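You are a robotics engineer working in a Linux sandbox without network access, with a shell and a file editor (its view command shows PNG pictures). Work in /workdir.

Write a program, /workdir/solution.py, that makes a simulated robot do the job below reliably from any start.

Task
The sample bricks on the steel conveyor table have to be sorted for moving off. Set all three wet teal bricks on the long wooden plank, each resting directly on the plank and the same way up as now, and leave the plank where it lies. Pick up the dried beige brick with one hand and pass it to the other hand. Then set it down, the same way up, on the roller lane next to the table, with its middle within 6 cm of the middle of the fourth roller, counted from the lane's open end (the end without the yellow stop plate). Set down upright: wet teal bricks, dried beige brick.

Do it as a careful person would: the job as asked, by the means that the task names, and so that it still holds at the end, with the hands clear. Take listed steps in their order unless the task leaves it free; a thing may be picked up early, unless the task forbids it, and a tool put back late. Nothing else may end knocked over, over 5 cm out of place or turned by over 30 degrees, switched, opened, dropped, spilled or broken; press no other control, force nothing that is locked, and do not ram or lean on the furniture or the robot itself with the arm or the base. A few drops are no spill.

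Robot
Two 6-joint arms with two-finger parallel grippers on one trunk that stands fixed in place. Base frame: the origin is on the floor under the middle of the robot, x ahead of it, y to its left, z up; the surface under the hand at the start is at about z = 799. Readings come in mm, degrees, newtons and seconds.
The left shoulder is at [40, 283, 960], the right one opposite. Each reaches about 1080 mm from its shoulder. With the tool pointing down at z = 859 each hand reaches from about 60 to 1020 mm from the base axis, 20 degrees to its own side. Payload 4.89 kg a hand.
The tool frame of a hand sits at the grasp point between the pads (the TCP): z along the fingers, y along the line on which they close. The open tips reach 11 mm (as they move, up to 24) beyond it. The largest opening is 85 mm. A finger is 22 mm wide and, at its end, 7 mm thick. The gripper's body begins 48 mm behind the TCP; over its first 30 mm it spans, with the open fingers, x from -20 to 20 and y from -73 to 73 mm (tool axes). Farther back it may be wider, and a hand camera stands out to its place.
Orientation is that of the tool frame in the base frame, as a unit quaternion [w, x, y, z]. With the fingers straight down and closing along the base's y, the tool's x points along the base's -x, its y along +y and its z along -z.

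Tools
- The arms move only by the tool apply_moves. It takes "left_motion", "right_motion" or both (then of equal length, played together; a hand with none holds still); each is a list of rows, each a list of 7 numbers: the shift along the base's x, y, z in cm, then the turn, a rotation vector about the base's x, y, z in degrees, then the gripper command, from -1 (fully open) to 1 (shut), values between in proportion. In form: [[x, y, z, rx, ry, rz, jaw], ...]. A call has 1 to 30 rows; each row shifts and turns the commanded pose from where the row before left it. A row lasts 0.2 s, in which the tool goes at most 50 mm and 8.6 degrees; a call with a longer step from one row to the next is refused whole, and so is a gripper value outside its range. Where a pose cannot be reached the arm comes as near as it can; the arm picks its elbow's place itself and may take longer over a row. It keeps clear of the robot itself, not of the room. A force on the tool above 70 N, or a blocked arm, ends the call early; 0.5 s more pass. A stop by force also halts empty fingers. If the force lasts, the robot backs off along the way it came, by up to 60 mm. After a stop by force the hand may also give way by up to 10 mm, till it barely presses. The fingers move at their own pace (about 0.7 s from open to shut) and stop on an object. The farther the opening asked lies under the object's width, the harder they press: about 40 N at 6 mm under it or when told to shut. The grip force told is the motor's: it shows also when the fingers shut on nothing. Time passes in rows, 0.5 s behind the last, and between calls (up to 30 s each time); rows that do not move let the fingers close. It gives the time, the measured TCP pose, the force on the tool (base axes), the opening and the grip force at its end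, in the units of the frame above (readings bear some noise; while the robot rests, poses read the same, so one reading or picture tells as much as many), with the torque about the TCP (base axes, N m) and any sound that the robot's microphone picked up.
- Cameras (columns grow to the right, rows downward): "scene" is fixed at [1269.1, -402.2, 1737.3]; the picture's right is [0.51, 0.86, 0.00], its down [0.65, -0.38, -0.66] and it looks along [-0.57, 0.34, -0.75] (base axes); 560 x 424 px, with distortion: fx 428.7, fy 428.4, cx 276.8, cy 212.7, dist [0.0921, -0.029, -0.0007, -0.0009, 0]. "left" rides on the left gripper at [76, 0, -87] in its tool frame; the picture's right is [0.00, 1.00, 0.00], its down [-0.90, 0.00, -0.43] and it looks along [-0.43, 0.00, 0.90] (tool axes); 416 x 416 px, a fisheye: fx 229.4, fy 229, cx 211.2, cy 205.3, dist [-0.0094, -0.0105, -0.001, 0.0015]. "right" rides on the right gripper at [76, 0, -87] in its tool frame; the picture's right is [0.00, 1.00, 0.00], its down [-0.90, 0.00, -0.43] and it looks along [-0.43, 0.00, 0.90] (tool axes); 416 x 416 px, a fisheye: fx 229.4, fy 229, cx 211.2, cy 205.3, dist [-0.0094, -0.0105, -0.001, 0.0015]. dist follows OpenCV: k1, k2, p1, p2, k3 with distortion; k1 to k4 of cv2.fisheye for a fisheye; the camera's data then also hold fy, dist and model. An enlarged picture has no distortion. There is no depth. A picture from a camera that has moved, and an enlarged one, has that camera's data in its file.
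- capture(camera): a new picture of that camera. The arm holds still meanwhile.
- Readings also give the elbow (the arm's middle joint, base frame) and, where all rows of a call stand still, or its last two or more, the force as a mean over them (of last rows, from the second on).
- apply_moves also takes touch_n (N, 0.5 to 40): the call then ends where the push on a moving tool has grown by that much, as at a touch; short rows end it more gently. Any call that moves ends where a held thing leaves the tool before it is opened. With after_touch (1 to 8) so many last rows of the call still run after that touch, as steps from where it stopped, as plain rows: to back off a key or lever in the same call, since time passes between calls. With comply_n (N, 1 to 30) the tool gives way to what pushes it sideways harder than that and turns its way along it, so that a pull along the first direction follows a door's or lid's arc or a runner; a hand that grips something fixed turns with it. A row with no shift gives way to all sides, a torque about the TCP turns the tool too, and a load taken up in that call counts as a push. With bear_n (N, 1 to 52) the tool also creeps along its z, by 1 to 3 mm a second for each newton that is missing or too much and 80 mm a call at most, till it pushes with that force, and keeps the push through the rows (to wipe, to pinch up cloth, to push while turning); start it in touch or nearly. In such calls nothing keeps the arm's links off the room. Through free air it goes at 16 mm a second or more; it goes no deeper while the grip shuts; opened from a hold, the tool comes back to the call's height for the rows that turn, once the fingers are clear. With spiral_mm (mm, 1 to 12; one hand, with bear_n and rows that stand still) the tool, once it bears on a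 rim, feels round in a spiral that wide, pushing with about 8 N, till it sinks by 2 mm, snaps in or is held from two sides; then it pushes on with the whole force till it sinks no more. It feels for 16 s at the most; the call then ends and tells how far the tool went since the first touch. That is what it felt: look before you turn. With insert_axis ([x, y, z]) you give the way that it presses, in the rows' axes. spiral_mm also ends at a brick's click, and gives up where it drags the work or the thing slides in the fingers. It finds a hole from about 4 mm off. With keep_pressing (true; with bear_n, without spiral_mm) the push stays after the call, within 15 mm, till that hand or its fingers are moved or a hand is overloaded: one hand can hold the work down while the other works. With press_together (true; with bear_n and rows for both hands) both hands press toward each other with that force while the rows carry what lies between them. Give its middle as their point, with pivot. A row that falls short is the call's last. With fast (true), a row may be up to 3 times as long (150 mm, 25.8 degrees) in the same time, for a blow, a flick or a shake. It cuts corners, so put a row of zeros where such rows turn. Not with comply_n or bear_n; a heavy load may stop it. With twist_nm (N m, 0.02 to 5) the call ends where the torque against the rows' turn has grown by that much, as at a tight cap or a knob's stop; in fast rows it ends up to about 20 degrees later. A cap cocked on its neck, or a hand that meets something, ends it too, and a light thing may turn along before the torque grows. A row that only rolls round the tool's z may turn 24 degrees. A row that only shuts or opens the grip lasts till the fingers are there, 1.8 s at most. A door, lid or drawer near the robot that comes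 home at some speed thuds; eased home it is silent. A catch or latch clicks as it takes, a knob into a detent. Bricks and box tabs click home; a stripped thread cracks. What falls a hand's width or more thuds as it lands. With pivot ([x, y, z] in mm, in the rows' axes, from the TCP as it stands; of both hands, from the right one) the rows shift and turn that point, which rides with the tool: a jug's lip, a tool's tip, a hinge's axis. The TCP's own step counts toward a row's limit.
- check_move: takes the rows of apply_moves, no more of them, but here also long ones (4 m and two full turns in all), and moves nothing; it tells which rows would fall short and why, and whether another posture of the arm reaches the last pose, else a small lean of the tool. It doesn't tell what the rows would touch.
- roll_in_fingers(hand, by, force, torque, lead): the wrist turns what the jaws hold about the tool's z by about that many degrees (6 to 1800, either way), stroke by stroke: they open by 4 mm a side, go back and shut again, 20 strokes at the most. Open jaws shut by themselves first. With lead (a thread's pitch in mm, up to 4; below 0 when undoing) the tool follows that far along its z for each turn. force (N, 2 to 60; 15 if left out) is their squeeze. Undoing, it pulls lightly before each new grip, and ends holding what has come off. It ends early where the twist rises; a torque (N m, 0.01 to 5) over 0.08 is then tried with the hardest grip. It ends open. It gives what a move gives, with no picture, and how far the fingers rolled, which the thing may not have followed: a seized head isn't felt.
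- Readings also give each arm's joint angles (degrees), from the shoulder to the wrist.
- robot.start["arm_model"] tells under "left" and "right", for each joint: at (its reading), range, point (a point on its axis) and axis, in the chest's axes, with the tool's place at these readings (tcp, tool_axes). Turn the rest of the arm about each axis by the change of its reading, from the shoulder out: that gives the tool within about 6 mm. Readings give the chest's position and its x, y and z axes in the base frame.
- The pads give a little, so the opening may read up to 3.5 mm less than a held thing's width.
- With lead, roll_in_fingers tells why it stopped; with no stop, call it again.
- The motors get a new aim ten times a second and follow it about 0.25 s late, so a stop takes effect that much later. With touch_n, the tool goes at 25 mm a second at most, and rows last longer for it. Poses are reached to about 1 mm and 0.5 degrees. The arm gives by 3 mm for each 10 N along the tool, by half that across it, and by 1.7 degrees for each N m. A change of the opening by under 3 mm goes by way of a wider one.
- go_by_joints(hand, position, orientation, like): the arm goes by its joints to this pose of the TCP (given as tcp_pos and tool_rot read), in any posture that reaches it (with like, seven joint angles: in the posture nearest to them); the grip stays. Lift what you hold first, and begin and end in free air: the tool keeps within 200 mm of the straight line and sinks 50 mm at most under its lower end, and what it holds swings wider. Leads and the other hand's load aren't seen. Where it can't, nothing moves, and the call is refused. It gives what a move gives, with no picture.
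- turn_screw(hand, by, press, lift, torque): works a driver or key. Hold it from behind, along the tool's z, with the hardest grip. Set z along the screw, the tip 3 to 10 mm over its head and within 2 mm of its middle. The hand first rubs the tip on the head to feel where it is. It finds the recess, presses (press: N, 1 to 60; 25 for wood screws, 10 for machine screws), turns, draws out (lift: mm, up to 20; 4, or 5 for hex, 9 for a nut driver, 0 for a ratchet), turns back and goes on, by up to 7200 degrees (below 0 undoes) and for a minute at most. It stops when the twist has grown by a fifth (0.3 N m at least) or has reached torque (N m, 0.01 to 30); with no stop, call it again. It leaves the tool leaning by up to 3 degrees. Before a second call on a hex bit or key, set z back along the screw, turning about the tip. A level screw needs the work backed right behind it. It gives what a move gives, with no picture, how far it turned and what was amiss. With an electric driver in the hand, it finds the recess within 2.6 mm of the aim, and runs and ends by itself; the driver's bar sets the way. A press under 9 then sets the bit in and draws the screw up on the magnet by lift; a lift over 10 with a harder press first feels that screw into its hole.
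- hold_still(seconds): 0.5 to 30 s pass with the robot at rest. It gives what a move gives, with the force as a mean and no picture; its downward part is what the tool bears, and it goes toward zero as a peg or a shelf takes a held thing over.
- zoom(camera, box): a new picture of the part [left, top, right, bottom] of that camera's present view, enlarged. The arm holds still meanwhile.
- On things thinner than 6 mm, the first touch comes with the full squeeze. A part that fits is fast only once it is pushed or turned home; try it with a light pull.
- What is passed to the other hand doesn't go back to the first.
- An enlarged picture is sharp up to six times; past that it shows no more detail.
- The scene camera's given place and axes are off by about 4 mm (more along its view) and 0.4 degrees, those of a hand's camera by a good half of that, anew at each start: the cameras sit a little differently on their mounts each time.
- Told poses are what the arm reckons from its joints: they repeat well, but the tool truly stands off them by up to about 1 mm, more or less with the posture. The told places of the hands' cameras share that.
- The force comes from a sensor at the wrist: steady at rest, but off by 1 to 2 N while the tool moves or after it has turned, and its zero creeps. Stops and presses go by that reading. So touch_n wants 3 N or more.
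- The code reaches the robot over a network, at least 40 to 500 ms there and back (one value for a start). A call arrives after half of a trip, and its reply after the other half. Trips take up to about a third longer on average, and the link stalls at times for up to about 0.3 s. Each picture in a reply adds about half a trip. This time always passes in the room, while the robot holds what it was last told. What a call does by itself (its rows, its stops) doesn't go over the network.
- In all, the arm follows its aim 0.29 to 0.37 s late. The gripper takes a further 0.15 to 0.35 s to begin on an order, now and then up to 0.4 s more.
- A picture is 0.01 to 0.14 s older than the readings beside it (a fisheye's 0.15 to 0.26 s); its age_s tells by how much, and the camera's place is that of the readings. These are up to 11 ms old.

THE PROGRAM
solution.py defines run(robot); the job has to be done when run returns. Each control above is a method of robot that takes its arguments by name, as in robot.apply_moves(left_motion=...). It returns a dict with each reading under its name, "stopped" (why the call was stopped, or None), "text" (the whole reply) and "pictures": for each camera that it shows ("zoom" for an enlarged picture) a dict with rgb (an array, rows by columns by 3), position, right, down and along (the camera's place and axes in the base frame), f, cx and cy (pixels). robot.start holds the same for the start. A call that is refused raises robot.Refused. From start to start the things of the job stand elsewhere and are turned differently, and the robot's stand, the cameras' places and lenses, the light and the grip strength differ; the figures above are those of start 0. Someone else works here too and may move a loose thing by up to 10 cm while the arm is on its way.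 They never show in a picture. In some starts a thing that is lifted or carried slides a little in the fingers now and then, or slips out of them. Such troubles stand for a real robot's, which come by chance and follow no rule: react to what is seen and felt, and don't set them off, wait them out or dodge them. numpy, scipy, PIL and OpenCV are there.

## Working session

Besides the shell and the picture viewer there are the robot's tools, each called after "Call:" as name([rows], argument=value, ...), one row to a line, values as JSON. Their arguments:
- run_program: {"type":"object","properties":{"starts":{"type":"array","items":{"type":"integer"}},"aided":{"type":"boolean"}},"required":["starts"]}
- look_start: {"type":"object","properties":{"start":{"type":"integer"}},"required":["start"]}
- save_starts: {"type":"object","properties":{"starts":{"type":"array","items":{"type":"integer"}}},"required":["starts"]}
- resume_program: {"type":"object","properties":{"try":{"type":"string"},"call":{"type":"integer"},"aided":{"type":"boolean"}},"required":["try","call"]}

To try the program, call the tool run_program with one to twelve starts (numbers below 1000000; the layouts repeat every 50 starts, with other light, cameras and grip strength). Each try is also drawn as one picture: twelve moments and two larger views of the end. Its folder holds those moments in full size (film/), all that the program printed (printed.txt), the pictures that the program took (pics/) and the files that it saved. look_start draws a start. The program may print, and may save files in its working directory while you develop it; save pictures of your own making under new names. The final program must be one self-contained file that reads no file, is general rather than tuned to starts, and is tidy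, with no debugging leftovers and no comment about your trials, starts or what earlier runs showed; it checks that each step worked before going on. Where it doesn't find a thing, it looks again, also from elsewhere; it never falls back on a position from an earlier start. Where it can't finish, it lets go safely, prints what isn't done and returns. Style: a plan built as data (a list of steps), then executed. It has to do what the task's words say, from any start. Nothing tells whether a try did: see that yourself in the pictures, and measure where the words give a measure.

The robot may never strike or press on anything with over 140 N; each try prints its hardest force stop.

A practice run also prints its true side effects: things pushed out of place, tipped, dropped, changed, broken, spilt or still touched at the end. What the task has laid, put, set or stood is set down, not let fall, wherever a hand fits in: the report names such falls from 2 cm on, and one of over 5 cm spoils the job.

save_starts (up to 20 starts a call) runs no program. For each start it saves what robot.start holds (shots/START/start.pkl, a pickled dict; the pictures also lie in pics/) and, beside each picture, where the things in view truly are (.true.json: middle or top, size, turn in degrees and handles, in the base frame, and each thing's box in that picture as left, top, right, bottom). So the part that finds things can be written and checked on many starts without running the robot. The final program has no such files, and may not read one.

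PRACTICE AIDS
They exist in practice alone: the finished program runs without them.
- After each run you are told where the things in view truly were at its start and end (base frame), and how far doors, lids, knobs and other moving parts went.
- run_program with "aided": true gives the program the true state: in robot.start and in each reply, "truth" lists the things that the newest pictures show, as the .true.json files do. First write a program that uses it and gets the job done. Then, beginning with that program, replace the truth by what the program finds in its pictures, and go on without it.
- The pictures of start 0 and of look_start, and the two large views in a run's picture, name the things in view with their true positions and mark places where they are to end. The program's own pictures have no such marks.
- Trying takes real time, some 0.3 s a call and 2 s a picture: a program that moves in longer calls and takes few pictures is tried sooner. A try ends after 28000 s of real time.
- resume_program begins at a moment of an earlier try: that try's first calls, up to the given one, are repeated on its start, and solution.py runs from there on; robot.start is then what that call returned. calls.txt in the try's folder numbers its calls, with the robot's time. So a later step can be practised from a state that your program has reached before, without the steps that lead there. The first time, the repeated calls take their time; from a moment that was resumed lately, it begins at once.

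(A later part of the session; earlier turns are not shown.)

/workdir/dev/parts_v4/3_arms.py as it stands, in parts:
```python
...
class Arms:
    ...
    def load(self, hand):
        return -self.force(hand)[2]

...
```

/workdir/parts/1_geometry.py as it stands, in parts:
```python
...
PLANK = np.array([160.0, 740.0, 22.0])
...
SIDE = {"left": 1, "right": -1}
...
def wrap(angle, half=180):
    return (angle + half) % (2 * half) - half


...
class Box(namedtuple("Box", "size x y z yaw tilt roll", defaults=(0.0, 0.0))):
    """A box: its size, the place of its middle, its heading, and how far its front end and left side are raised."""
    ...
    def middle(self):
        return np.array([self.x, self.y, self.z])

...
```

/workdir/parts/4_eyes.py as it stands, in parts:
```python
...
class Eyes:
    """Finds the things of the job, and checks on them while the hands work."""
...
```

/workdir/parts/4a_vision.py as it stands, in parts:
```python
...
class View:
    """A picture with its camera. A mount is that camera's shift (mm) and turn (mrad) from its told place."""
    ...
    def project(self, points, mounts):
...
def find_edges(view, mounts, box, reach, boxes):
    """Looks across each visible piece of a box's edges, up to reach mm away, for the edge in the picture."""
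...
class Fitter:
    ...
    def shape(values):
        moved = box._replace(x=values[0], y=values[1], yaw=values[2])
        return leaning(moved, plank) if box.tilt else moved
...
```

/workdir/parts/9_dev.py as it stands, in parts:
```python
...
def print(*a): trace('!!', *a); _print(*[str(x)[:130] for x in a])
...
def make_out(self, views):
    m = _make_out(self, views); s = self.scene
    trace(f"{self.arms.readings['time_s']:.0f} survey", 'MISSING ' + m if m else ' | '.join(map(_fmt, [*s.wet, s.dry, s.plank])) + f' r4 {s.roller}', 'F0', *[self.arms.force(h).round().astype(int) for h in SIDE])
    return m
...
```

```bash
cd /workdir; grep -v 'relax\|release' runs/032_start105/trace.txt | cut -c1-175 | sed 's/survey \(.*\) r4.*/survey \1/' | head -62
```

```text
11 survey [611.5 359.  860. ] y-24 e1 | [729.4 -70.4 860. ] y-6 e1 | [633.3 122.3 860. ] y-12 e1 | [678.8 718.7 856.5] y-56 e2 | [955.6 300.3 811. ] y-0 e1
   plan ['c475 y359 -24>109 n5 up10 s0', 'c430 y122 -12>-152 n5 up10 s0', 'c1293 y-70 -6>-301 n5 up10 s12']
30 close_on l [712 315 895 -24   0   0] F [ 0 -3  0] w 75.9 g 21 | [611 358 860] y-23 t0 in [-110   -1  -34] 
32 prop_wet l [713 316 895 -23   0   0] F [  2  -5 -13] w 75.9 g 20 | [611 359 860] y-23 t0 in [-111   -1  -35] 
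36 prop_wet l [839 412 897  -1   1   0] F [-12  -2  -9] w 75.9 g 20 | [729 413 860] y-1 t0 in [-109    0  -39] 
40 prop_wet l [816 411 951  -1 -14   0] F [ -4   0 -24] w 75.9 g 21 | [717 412 887] y-1 t13 in [-111    0  -37] 
   grip left [236.5  97.4   0.9]  true [237.5  99.9   1.4]
43 prop_wet l [872 411 951   1 -15   0] F [ -6  -1 -25] w 75.9 g 21 | [763 409 879] y1 t9 in [-123    0  -41] 
   grip left [242.4 112.1   5.9]  true [245.6 114.7   5.9]
46 prop_wet l [893 410 948   0 -12   0] F [-18  -2  -6] w 75.9 g 21 | [777 409 872] y0 t6 in [-129   -1  -49] 
66 survey [777.8 410.6 872.3] y0 t6 e2 | [729.7 -70.3 860. ] y-6 e0 | [633.6 122.4 860. ] y-12 e1 | [679.3 719.3 856.5] y-57 e3 | [957.3 300.4 811. ] y-0 e2
82 close_on l [667 410 896   0  -6  -1] F [-2 -5  4] w 75.9 g 21 | [777 409 872] y0 t6 in [107   0 -35] 
84 push_wet l [676 412 920   0   0   0] F [  2  -1 -22] w 75.9 g 21 | [783 410 883] y0 t0 in [107  -1 -36] 
   grip left [18.5 94.7  0.2]  true [20.6 98.6 -1.1]
87 push_wet l [752 410 919   0   0   0] F [ -7   0 -18] w 75.9 g 20 | [859 410 882] y0 t0 in [107  -1 -37] 
   grip left [19.1 94.8  0.1]  true [20. 97.  0.]
90 push_wet l [831 410 919   0   0   0] F [-10   1 -13] w 75.9 g 20 | [938 411 882] y0 t0 in [107   0 -37] 
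110 survey [939.1 411.8 882. ] y0 e1 | [730.2 -70.2 860. ] y-6 e0 | [633.8 122.5 860. ] y-12 e1 | [678.9 719.5 856.5] y-56 e3 | [957.9 300.8 811. ] y-1 e3
   plan ['c433 y122 -12>-156 n5 up10 s0', 'c1365 y-70 -6>-301 n5 up10 s12']
127 close_on l [743  99 896 -12   0   0] F [-1 -3  2] w 75.9 g 21 | [634 122 860] y168 t0 in [-111   -1  -36] 
129 prop_wet l [743 102 896 -12   0   0] F [ 2 -6 -9] w 75.9 g 21 | [634 123 860] y169 t0 in [-111   -1  -36] 
132 prop_wet l [839 150 896  -1   1   0] F [-15  -1  -3] w 75.9 g 21 | [728 152 860] y179 t0 in [-111    0  -38] 
136 prop_wet l [817 150 950  -1 -14   0] F [ -4   0 -23] w 75.9 g 20 | [716 151 887] y179 t13 in [-114   -1  -35] 
   grip left [238.1  97.   -0.3]  true [239.9  98.1   1.4]
139 prop_wet l [875 147 952   0 -14   0] F [ -6  -2 -23] w 75.9 g 21 | [770 148 884] y180 t11 in [-118    0  -41] 
   grip left [242.  103.3   2. ]  true [242.7 106.5   2.8]
142 prop_wet l [896 147 934   0  -8   0] F [-14   0 -14] w 75.9 g 21 | [783 148 873] y180 t6 in [-120    0  -44] 
163 survey [784.3 147.8 872.7] y-0 t6 e1 | [939.7 411.7 882. ] y0 e2 | [730.9 -70.7 860. ] y-6 e1 | [679.  719.3 856.5] y-56 e3 | [958.6 300.6 811. ] y-0 e4
180 close_on l [673 149 897   0  -6   0] F [ 1 -3  1] w 75.9 g 21 | [783 148 873] y180 t6 in [107   0 -35] 
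182 push_wet l [681 151 914  -1   1   0] F [ -4  -2 -16] w 75.9 g 21 | [787 149 880] y179 t1 in [107   0 -32] 
   grip left [21.7 92.3 -0.6]  true [21.3 96.1 -1.9]
185 push_wet l [757 149 918   0   1   0] F [-15   2  -6] w 75.9 g 21 | [864 148 882] y180 t0 in [107  -1 -34] 
   grip left [20.6 93.6  0.3]  true [20.3 95.9 -0.9]
188 push_wet l [832 149 918   0   0   0] F [-14   2  -2] w 75.9 g 21 | [939 148 882] y180 t0 in [106   0 -36] 
207 survey [940.5 149.1 882. ] y-0 e2 | [940.  412.9 882. ] y0 e3 | [731.3 -70.2 860. ] y-6 e1 | [678.3 719.5 856.5] y-56 e3 | [958.9 301.3 811. ] y-0 e3
   plan ['c1344 y-70 -6>-298 n5 up10 s12']
225 close_on l [840 -82 897  -6 -12   0] F [ 1 -6  0] w 75.9 g 21 | [730 -70 860] y-6 t0 in [-116    0  -13] 
226 prop_wet l [841 -80 897  -6 -12   0] F [-1 -5 -7] w 75.9 g 21 | [730 -69 860] y-6 t0 in [-116    0  -14] 
231 prop_wet l [712  37 899  19 -12   0] F [  3  -3 -10] w 75.9 g 21 | [607   1 860] y19 t0 in [-116    0  -15] 
236 prop_wet l [758  97 901  23 -12   0] F [-2  6 -8] w 75.9 g 21 | [657  54 860] y23 t0 in [-116    0  -16] 
241 prop_wet l [840   6 902  -1 -12   0] F [-11  -1  -6] w 75.9 g 21 | [729   7 860] y-1 t0 in [-117    0  -18] 
244 prop_wet l [815   6 950  -1 -26   0] F [ -5   1 -24] w 75.9 g 20 | [715   7 885] y-1 t12 in [-118    0  -15] 
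   grip left [237.9  99.8  18.9]  true [238.3 103.3  13.9]
248 prop_wet l [872   4 955   0 -33   0] F [ -9   0 -21] w 75.9 g 20 | [755   5 871] y0 t5 in [-144    0   -7] 
   grip left [245.6 103.9  18.6]  true [251.1 133.9  28.1]
250 prop_wet l [884   5 969   0 -32   0] F [-2  1 -2] w 36.4 g 2 | [760   5 871] y0 t5 in [-156    0  -17] STOP stopped in row 6 (left hand): the held thing left the tool; the
!! While trying to prop the third wet brick on the plank: stopped in row 6 (left hand): the held thing left the tool; the commanded pose is now the measured one
266 survey [940.3 149.4 882. ] y-0 e2 | [939.4 412.2 882. ] y0 e2 | [761.1   5.2 871.5] y-0 t5 e1 | [678.2 719.5 856.5] y-56 e3 | [958.3 301.7 811. ] y-0 e3
283 close_on l [650   6 897  -1  -5   0] F [ 0 -6  1] w 75.9 g 21 | [760   5 871] y0 t5 in [107   0 -36] 
285 push_wet l [656   7 912  -1   1   0] F [ -7   0 -18] w 75.9 g 21 | [763   6 879] y-1 t2 in [108   0 -31] 
   grip left [18.3 95.  -2.6]  true [21.  96.6 -2.8]
289 push_wet l [744   6 919   0   2   0] F [ -8   0 -16] w 75.9 g 21 | [851   4 882] y-1 t0 in [108  -1 -32] 
   grip left [17.9 96.2 -2.6]  true [20.3 96.8 -2.4]
292 push_wet l [828   5 919   0   3   0] F [ -9   0 -13] w 75.9 g 21 | [935   4 882] y-1 t0 in [108   0 -32] 
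304 survey [941.4 149.5 882. ] y-0 e3 | [939.7 412.6 882. ] y0 e2 | [917.9   0.5 860. ] y-0 e28 | [678.5 719.7 856.5] y-56 e3 | [964.4 481.6 811. ] y0 e104
   plan []
!! While trying to prop the third wet brick on the plank: no way leads to a free place on the plank
321 survey [941.8 148.7 882. ] y-0 e3 | [937.5   4.1 882. ] y-0 e2 | [940.2 411.3 882. ] y0 e2 | [678.5 718.2 856.5] y-56 e1 | [959.8 313.5 811. ] y-0 e14
340 close_on l [668 733 894 -56 -27   0] F [-4 -1  0] w 71.5 g 21 | [678 717 856] y124 t0 in [  0   0 -42] 
344 pinch_dr l [678 725 942 -57  -9   1] F [0 1 0] w 45.5 g 2 | [682 716 856] y123 t0 in [ -4  -3 -87] STOP stopped in row 21 (left hand): the held thing left the tool; the co
!! While trying to pick up the dried brick: stopped in row 21 (left hand): the held thing left the tool; the commanded pose is now the measured one
362 survey MISSING three wet bricks standing upright F0 [-2 -4 -7] [0 0 0]
```

```bash
cd /workdir; grep  'prop_wet\|STOP\|plan ' runs/032_start127/trace.txt | cut -c1-150 | head -48
```

```text
   plan ['c487 y253 -0>52 n5 up10 s0', 'c1744 y45 31>-104 n6 up23 s0', 'c1766 y-135 12>-300 n7 up23 s0']
40 prop_wet l [680 252 895   0   0   0] F [  7   1 -16] w 76.1 g 38 | [570 253 860] y0 t0 in [-110    0  -36] 
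42 prop_wet l [710 252 895   0   1   0] F [-10  -2 -12] w 76.1 g 39 | [600 253 860] y0 t0 in [-110    1  -37] 
48 prop_wet l [689 254 951   0 -15   0] F [ -2  -3 -20] w 76.1 g 39 | [591 254 889] y1 t14 in [-110    1  -36] 
52 prop_wet l [744 253 949   0 -14   0] F [ -3   3 -24] w 76.1 g 38 | [645 254 888] y0 t13 in [-111    1  -35] 
56 prop_wet l [765 253 922   0  -7   0] F [  2   2 -18] w 76.1 g 38 | [659 254 873] y0 t6 in [-111    1  -36] 
   plan ['c1190 y45 31>-163 n10 up42 s0', 'c2640 y-136 12>-301 n14 up89 s0']
165 prop_wet l [700 104 895  31   0   0] F [  4   5 -13] w 76.1 g 39 | [606  47 860] y31 t0 in [-110    0  -35] 
167 prop_wet l [702  99 895  30   0   0] F [  4   4 -11] w 76.1 g 39 | [607  44 860] y30 t0 in [-110    0  -35] 
172 prop_wet l [676  83 948  30 -14   0] F [  4   4 -16] w 76.1 g 38 | [591  35 887] y30 t13 in [-109    0  -35] 
177 prop_wet l [680  38 953  17 -15   0] F [  6   6 -15] w 76.1 g 39 | [587  10 890] y17 t14 in [-110    0  -35] 
182 prop_wet l [707  46 897  17  -2   0] F [  0   4 -15] w 76.1 g 39 | [603  14 860] y17 t0 in [-110    0  -34] 
188 prop_wet l [555 193 898  65  -1  -1] F [-2 -9 -8] w 76.1 g 39 | [510  94 860] y65 t0 in [-109    0  -36] 
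194 prop_wet l [709  84 898  17  -1   0] F [ 4  5 -8] w 76.1 g 39 | [604  52 860] y17 t0 in [-110    0  -36] 
199 prop_wet l [676  73 951  17 -16   0] F [ -3   1 -23] w 76.1 g 39 | [584  45 888] y17 t13 in [-110    1  -35] 
204 prop_wet l [768 101 954  18 -17   0] F [ -5   2 -22] w 76.1 g 39 | [677  73 889] y18 t14 in [-111    1  -34] 
209 prop_wet l [780  41 954   0 -17   0] F [  3  -4 -19] w 76.1 g 38 | [684  41 889] y0 t14 in [-111    0  -34] 
213 prop_wet l [795  41 929   0 -10   0] F [  2  -2 -14] w 76.1 g 39 | [692  41 875] y0 t7 in [-111    0  -34] 
   plan ['c2658 y-136 12>-301 n14 up89 s0']
324 prop_wet l [ 674 -117  946   12  -14    0] F [  5   2 -17] w 76.1 g 39 | [ 576 -138  887] y-168 t13 in [-111    0  -34] 
329 prop_wet l [ 745 -121  954    7  -14    0] F [ -3   2 -22] w 76.1 g 38 | [ 648 -132  891] y-173 t15 in [-110    1  -37] 
333 prop_wet l [ 693 -149  953   -2  -14    0] F [  7   3 -16] w 76.1 g 38 | [ 595 -146  890] y179 t15 in [-110    0  -38] 
339 prop_wet l [ 716 -152  897   -2    1    0] F [-3  2 -7] w 76.1 g 38 | [ 605 -148  860] y178 t0 in [-110    0  -39] 
343 prop_wet l [710 -85 897  13   2   0] F [-8 -3 -9] w 76.1 g 38 | [ 602 -108  860] y-167 t0 in [-110    1  -40] 
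348 prop_wet l [689 -88 940  13 -13   0] F [  3   3 -19] w 76.1 g 38 | [ 591 -110  883] y-167 t11 in [-111    0  -33] 
353 prop_wet l [762 -89 946   8 -15   0] F [ -3   1 -21] w 76.1 g 39 | [ 663 -102  886] y-172 t12 in [-112    0  -32] 
358 prop_wet l [ 757 -166  953  -14  -17    0] F [  7   2 -18] w 76.1 g 39 | [ 663 -142  889] y166 t14 in [-112    0  -33] 
363 prop_wet l [ 682 -138  949  -12  -17    0] F [  3  -4 -19] w 76.1 g 39 | [ 586 -118  887] y169 t13 in [-112    0  -31] 
368 prop_wet l [ 710 -144  899  -12   -3    0] F [ -7   4 -12] w 76.1 g 39 | [ 603 -122  860] y169 t0 in [-112    0  -32] 
371 prop_wet l [719 -98 898   0  -3   0] F [ 1  1 -5] w 76.1 g 39 | [609 -98 860] y-180 t0 in [-112    0  -32] 
376 prop_wet l [686 -95 939   0 -16   0] F [  5   2 -18] w 76.1 g 38 | [585 -95 882] y-180 t10 in [-113    1  -26] 
381 prop_wet l [741 -98 944  -1 -19   0] F [ -4   0 -24] w 76.1 g 39 | [642 -97 884] y180 t12 in [-113    0  -26] 
385 prop_wet l [765 -98 924   0 -13   0] F [ -3   0 -21] w 76.1 g 39 | [661 -97 873] y180 t6 in [-113    0  -26] 
516 carry l [ 518  386  967 -117    0    0] F [  0   0 -30] w 71.3 g 38 | [517 385 918] y-117 t24 in [  1  -1 -49] STOP stopped in row 8 (left hand): 
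```

```bash
cd /workdir; cat > dev/sv.py <<'E'
"""replay all surveys of runs offline; report errors"""
import sys, glob, pickle
from multiprocessing import Pool
src = ''.join(open(f'/workdir/parts/{n}.py').read() for n in '1_geometry 4a_vision 4_eyes'.split()); exec(src)
cv2.setNumThreads(1); np.set_printoptions(precision=1, suppress=True, linewidth=200)
def view(e): return View(e['cam'], e['pic'], e['pose'][e['cam']] if e['cam'] in SIDE else None)
def surveys(run):
    L = pickle.load(open(run + '/log.pkl', 'rb'))['log']; buf = []
    for e in L:
        if e['tag'] == 'survey':
            buf.append(e)
            if e['cam'] == 'scene': yield buf; buf = []
def errs(E, buf):
    tr = [t for e in buf[::-1] for t in e['truth'] or []]; s = E.scene; out = []
    for name, boxes in (('wet', s.wet), ('dried', [s.dry]), ('plank', [s.plank])):
        T = [t for t in tr if name in t['name']]
        out += [round(min(np.linalg.norm(b.middle - t['centre']) for t in T)) if T else -1 for b in boxes]
    return out
def one(run):
    E = Eyes(None, None); out = []
    for k, buf in enumerate(surveys(run)):
        if len(buf) != 6: continue
        m = E.make_out([view(x) for x in buf])
        out.append((run[-12:], k, round(buf[-1]['t']), m or errs(E, buf)))
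    return out
if __name__ == '__main__':
    runs = [r for p in sys.argv[1:] for r in sorted(glob.glob(f'/workdir/runs/{p}*'))]
    with Pool(2) as P: R = sum(P.map(one, runs, 1), [])
    for r in R:
        if isinstance(r[3], str) or max(r[3]) > 6: print(*r)
    A = np.array([r[3] for r in R if not isinstance(r[3], str)]); print(len(R), 'mean', A.mean(0), 'max', A.max(0))
E
python3 dev/sv.py 032; cat > dev/sv2.py <<'E'
import sys; sys.path.insert(0, '/workdir/dev')
from sv import *
run, K = sys.argv[1], int(sys.argv[2]); E = Eyes(None, None)
_r = Eyes.rated
def rated(self, views, guesses, boxes, plank=None):
    R = _r(self, views, guesses, boxes, plank)
    if k == K: print('  ', len(guesses), [(round(r, 2), b.middle.round(), round(b.yaw), round(b.tilt)) for r, b in R[:7]])
    return R
Eyes.rated = rated
for k, buf in enumerate(surveys('/workdir/runs/' + run)):
    if len(buf) == 6: print(k, E.make_out([view(x) for x in buf]) or errs(E, buf))
    if k == K: break
ims = [cv2.copyMakeBorder(e['pic']['rgb'], 0, 424 - e['pic']['rgb'].shape[0], 0, 0, 0) for e in buf if e['cam'] != 'right']
cv2.imwrite('/workdir/dev/v.png', np.hstack(ims)[..., ::-1])
E
python3 dev/sv2.py 032_start105 6
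```

```text
032_start105 6 304 [3, 2, 28, 3, 182]
032_start105 7 321 [3, 2, 2, 1, 14]
032_start105 8 362 three wet bricks standing upright
21 mean [ 2.   1.9  3.5  2.  12.2] max [  3   3  28   4 182]
0 [1, 1, 1, 2, 1]
1 [2, 0, 1, 3, 2]
2 [1, 0, 1, 3, 3]
3 [1, 2, 1, 3, 4]
4 [2, 3, 1, 3, 3]
5 [2, 2, 1, 3, 3]
   18 [(np.float64(0.86), array([941., 150., 882.]), 0, 0), (np.float64(0.86), array([941., 150., 882.]), 0, 0), (np.float64(0.86), array([941., 150., 882.]), 0, 0), (np.float64(0.86), array([940., 413., 882.]), 0, 0), (np.float64(0.86), array([940., 413., 882.]), 0, 0), (np.float64(0.86), array([940., 413., 882.]), 0, 0), (np.float64(0.84), array([937.,   5., 882.]), -1, 0)]
   9 [(np.float64(0.84), array([678., 720., 856.]), -56, 0), (np.float64(0.84), array([678., 720., 856.]), -56, 0), (np.float64(0.59), array([ 691., -367.,  856.]), -90, 0), (np.float64(0.57), array([ 659., -369.,  856.]), -90, 0), (np.float64(0.57), array([ 728., -359.,  856.]), -88, 0), (np.float64(0.54), array([ 762., -360.,  856.]), -90, 0), (np.float64(0.5), array([ 776., -360.,  856.]), -85, 0)]
   9 [(np.float64(0.53), array([964., 482., 811.]), 0, 0), (np.float64(0.52), array([758., 215., 811.]), 0, 0), (np.float64(0.5), array([805., 225., 811.]), -1, 0), (np.float64(0.43), array([956., 305., 811.]), 0, 0), (np.float64(0.43), array([956., 306., 811.]), 0, 0), (np.float64(0.43), array([972., 303., 811.]), 2, 0), (np.float64(0.41), array([957., 325., 811.]), -1, 0)]
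   17 [(np.float64(0.86), array([941., 150., 882.]), 0, 0), (np.float64(0.86), array([941., 150., 882.]), 0, 0), (np.float64(0.86), array([941., 150., 882.]), 0, 0), (np.float64(0.86), array([940., 413., 882.]), 0, 0), (np.float64(0.86), array([940., 413., 882.]), 0, 0), (np.float64(0.86), array([940., 413., 882.]), 0, 0), (np.float64(0.54), array([981., 413., 882.]), 1, 0)]
6 [3, 2, 28, 3, 182]
```

View /workdir/dev/v.png

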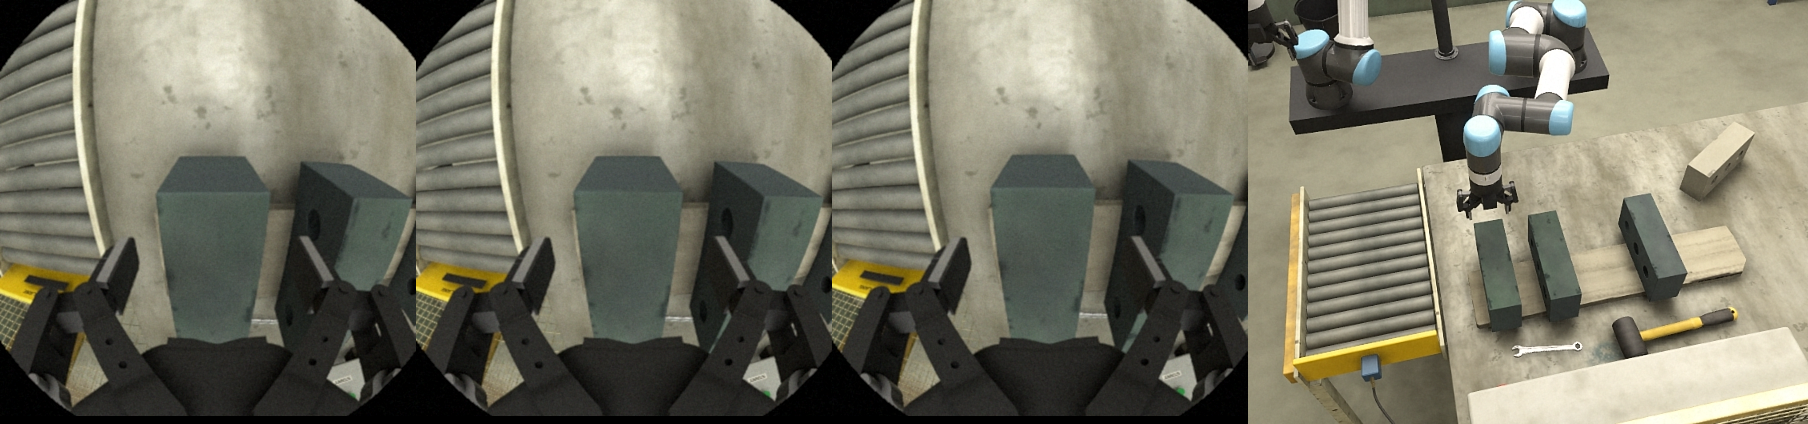

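```bash
cd /workdir; python3 - <<'E'
import pickle, numpy as np
np.set_printoptions(precision=0, suppress=True, linewidth=200)
D = pickle.load(open('runs/032_start105/log.pkl','rb'))
for t,h,j,p in D['joints']:
    if h=='left' and (284<t<330 or 344 < t < 375): print(round(t), np.array(j), p)
E
grep -n "" runs/032_start105/trace.txt | awk -F: '{split($2,a," "); if (a[1]>=292 && a[1]<=304) print}' | cut -c1-200
```

```text
285 [ 24.  36.   0.  76. 111.  90.  23.] [656.   7. 912.  -1.   1.   0.]
289 [ 21.  48.   0.  54. 100.  89.  21.] [744.   6. 919.  -0.   2.   0.]
292 [19. 64.  0. 24. 85. 89. 19.] [828.   5. 919.  -0.   3.   0.]
294 [19. 64.  0. 24. 85. 89. 19.] [828.   5. 919.  -0.   3.  -0.]
295 [19. 63.  0. 25. 86. 89. 19.] [828.   5. 919.  -0.   2.  -0.]
297 [19. 63.  0. 25. 86. 89. 19.] [828.   5. 919.  -0.   2.  -0.]
299 [19. 67.  0. 10. 75. 89. 19.] [832.   5. 967.  -0.   2.  -0.]
301 [19. 70.  0.  1. 69. 89. 19.] [829.   6. 990.  -0.   2.  -0.]
301 [19. 70.  0.  1. 69. 89. 19.] [829.   6. 990.  -0.   2.  -0.]
302 [19. 69.  0.  1. 69. 89. 19.] [827.   6. 997.  -0.   2.  -0.]
304 [19. 68.  0.  3. 70. 89. 19.] [ 826.    7. 1004.   -0.    1.   -0.]
310 [19. 68.  0.  1. 68. 89. 19.] [ 824.    9. 1015.   -0.    1.   -0.]
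311 [19. 67.  0.  2. 69. 89. 19.] [ 824.    8. 1020.   -0.    1.   -0.]
314 [ 16.  29.   0.  37.  66.  90. -64.] [ 660.  110. 1251.  -80.    0.   -0.]
318 [-10.   4.   0.  74.  90.  88. -10.] [ 639.  380. 1250.    0.  -12.   -0.]
321 [-32.  22.   0.  47.  69.  90.  48.] [ 661.  639. 1250.   80.    0.    0.]
344 [-41.  29.   0.  83. 112.  81. -97.] [678. 725. 942. -57.  -9.   1.]
347 [-41.  29.   0.  83. 112.  81. -97.] [678. 725. 942. -57.  -9.   1.]
349 [-41.  27.   0.  80. 106.  81. -98.] [674. 730. 988. -57.  -9.   1.]
351 [-41.  26.   0.  77. 103.  81. -98.] [ 673.  732. 1012.  -57.   -9.    1.]
355 [ 16.  28.   0.  38.  67.  90. -64.] [ 660.  110. 1251.  -80.   -0.    0.]
359 [-10.   5.   0.  73.  89.  87. -10.] [ 640.  380. 1250.   -0.  -12.   -0.]
362 [-32.  22.   0.  48.  70.  90.  48.] [ 660.  640. 1250.   80.   -0.    0.]
370 [-47.  20.   0.  59.  82.  83. -67.] [ 620.  780. 1199.  -20.   -8.    0.]
374 [-4. 22.  0. 53. 74. 90. 66.] [ 700.  330. 1220.   70.   -0.    0.]
66:292 push_wet l [828   5 919   0   3   0] F [ -9   0 -13] w 75.9 g 21 | [935   4 882] y-1 t0 in [108   0 -32] 
67:294 relax l [828   5 919   0   3   0] F [-7 -2 -7] w 75.9 g 21 | [935   4 882] y-1 t0 in [108   0 -32] 
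68:295 relax l [828   5 919   0   2   0] F [-5  0 -2] w 75.9 g 21 | [935   4 882] y-1 t0 in [108   0 -33] 
69:304 survey [941.4 149.5 882. ] y-0 e3 | [939.7 412.6 882. ] y0 e2 | [917.9   0.5 860. ] y-0 e28 | [678.5 719.7 856.5] y-56 e3 | [964.4 481.6 811. ] y0 e104 r4 [ 656. -332.] F0 [ 0  0 -1] [0 0 0]
```

```bash
cd /workdir; sed -i 's/(round(r, 2), b.middle.round(), round(b.yaw), round(b.tilt))/f"{r:.2f} {b.middle.round()} {b.yaw:.0f} {b.tilt:.0f}"/; s/R\[:7\]/R[:11]/' dev/sv2.py; python3 dev/sv2.py 032_start105 8 | tail -6
```

```text
7 [3, 2, 2, 1, 14]
   17 ['0.89 [941. 149. 882.] -0 0', '0.89 [941. 148. 882.] -0 0', '0.89 [941. 149. 882.] -0 0', '0.89 [940. 412. 882.] 0 0', '0.89 [940. 412. 882.] 0 0', '0.83 [937.   4. 882.] -1 0', '0.83 [937.   4. 882.] -1 0', '0.83 [937.   4. 882.] -1 0', '0.54 [902. 149. 882.] -0 0', '0.53 [962. 148. 882.] -0 0', '0.52 [954. 413. 882.] 0 0']
   9 ['0.88 [682. 719. 856.] -57 0', '0.87 [682. 719. 856.] -57 0', '0.51 [ 934. -347.  856.] -91 0', '0.47 [ 731. -360.  856.] -90 0', '0.46 [1035. -347.  856.] -90 0', '0.46 [ 698. -360.  856.] -90 0', '0.45 [ 763. -362.  856.] -91 0', '0.44 [1021. -275.  856.] -90 0', '0.39 [ 853. -348.  856.] -87 0']
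   9 ['0.53 [960. 482. 811.] -1 0', '0.47 [959. 311. 811.] -0 0', '0.47 [959. 313. 811.] -0 0', '0.44 [959. 411. 811.] -0 0', '0.42 [943. 323. 811.] -3 0', '0.41 [800. 216. 811.] -0 0', '0.41 [734. 215. 811.] -0 0', '0.37 [713. 214. 811.] -2 0', '0.36 [784. 215. 811.] -3 0']
   17 ['0.89 [941. 149. 882.] -0 0', '0.89 [941. 148. 882.] -0 0', '0.89 [941. 149. 882.] -0 0', '0.89 [940. 412. 882.] 0 0', '0.89 [940. 412. 882.] 0 0', '0.54 [902. 149. 882.] -0 0', '0.53 [962. 148. 882.] -0 0', '0.52 [954. 413. 882.] 0 0', '0.52 [922. 412. 882.] 0 0', '0.50 [991. 413. 882.] 0 0', '0.50 [988. 148. 882.] 0 0']
8 three wet bricks standing upright
```

View /workdir/dev/v.png

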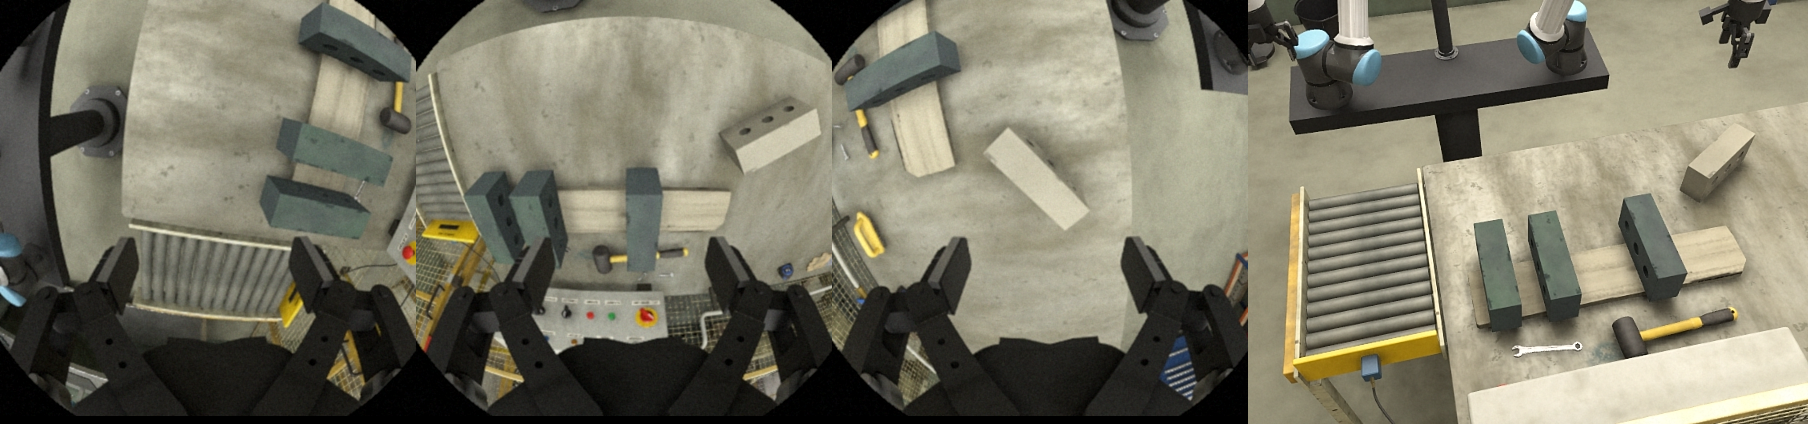

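```bash
cd /workdir; cat > dev/sv3.py <<'E'
import sys; sys.path.insert(0, '/workdir/dev')
from sv import *
run, K = sys.argv[1], int(sys.argv[2]); E = Eyes(None, None)
for k, buf in enumerate(surveys('/workdir/runs/' + run)):
    if k == K: break
    if len(buf) == 6: E.make_out([view(x) for x in buf])
t = [t for e in buf for t in e['truth'] if 'plank' in t['name']][0]; print(t['size'], t['centre'], t['yaw'])
P = Box(PLANK, *t['centre'], wrap(t['yaw'], 90)); ims = []
for e in buf:
    if e['cam'] == 'right': continue
    v = view(e); ed = find_edges(v, E.fitter.mounts, P, 3, [*E.scene.wet, E.scene.dry]); Z = 2.5
    im = cv2.resize(e['pic']['rgb'], None, fx=Z, fy=Z, interpolation=cv2.INTER_CUBIC)
    uv = v.project(P.middle + ed.points @ P.axes, E.fitter.mounts); a = ed.strength * np.exp(-ed.miss ** 2 / 3)
    for p, q, w in zip(uv, a, ed.weights): cv2.circle(im, tuple(((p + .5) * Z).astype(int).tolist()), 1 + int(w > .3) + int(w > 1), (int(255 * (1 - q)), int(255 * q), 0), -1)
    c = ((uv.mean(0)) * Z).astype(int); im = cv2.copyMakeBorder(im, 400, 400, 400, 400, 0)
    ims.append(im[c[1] + 150:c[1] + 650, c[0] + 20:c[0] + 780]); print(e['cam'], ed.weights @ a, ed.weights.sum())
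cv2.imwrite('/workdir/dev/v.png', np.vstack([np.hstack(ims[:2]), np.hstack(ims[2:4])])[..., ::-1])
E
python3 dev/sv3.py 032_start105 6 >/dev/null; sed -i 's/if len(buf) == 6: E.make/if len(buf) == 6 and k < 6: E.make/' dev/sv3.py; python3 dev/sv3.py 032_start105 8
```

```text
[160.0, 740.0, 22.0] [956.0, 300.0, 811.0] 0.0
left 2.0700701010162565 3.875
left 5.629773035766447 8.6
left 6.125322121690718 10.0
scene 14.465003143233405 21.25
```

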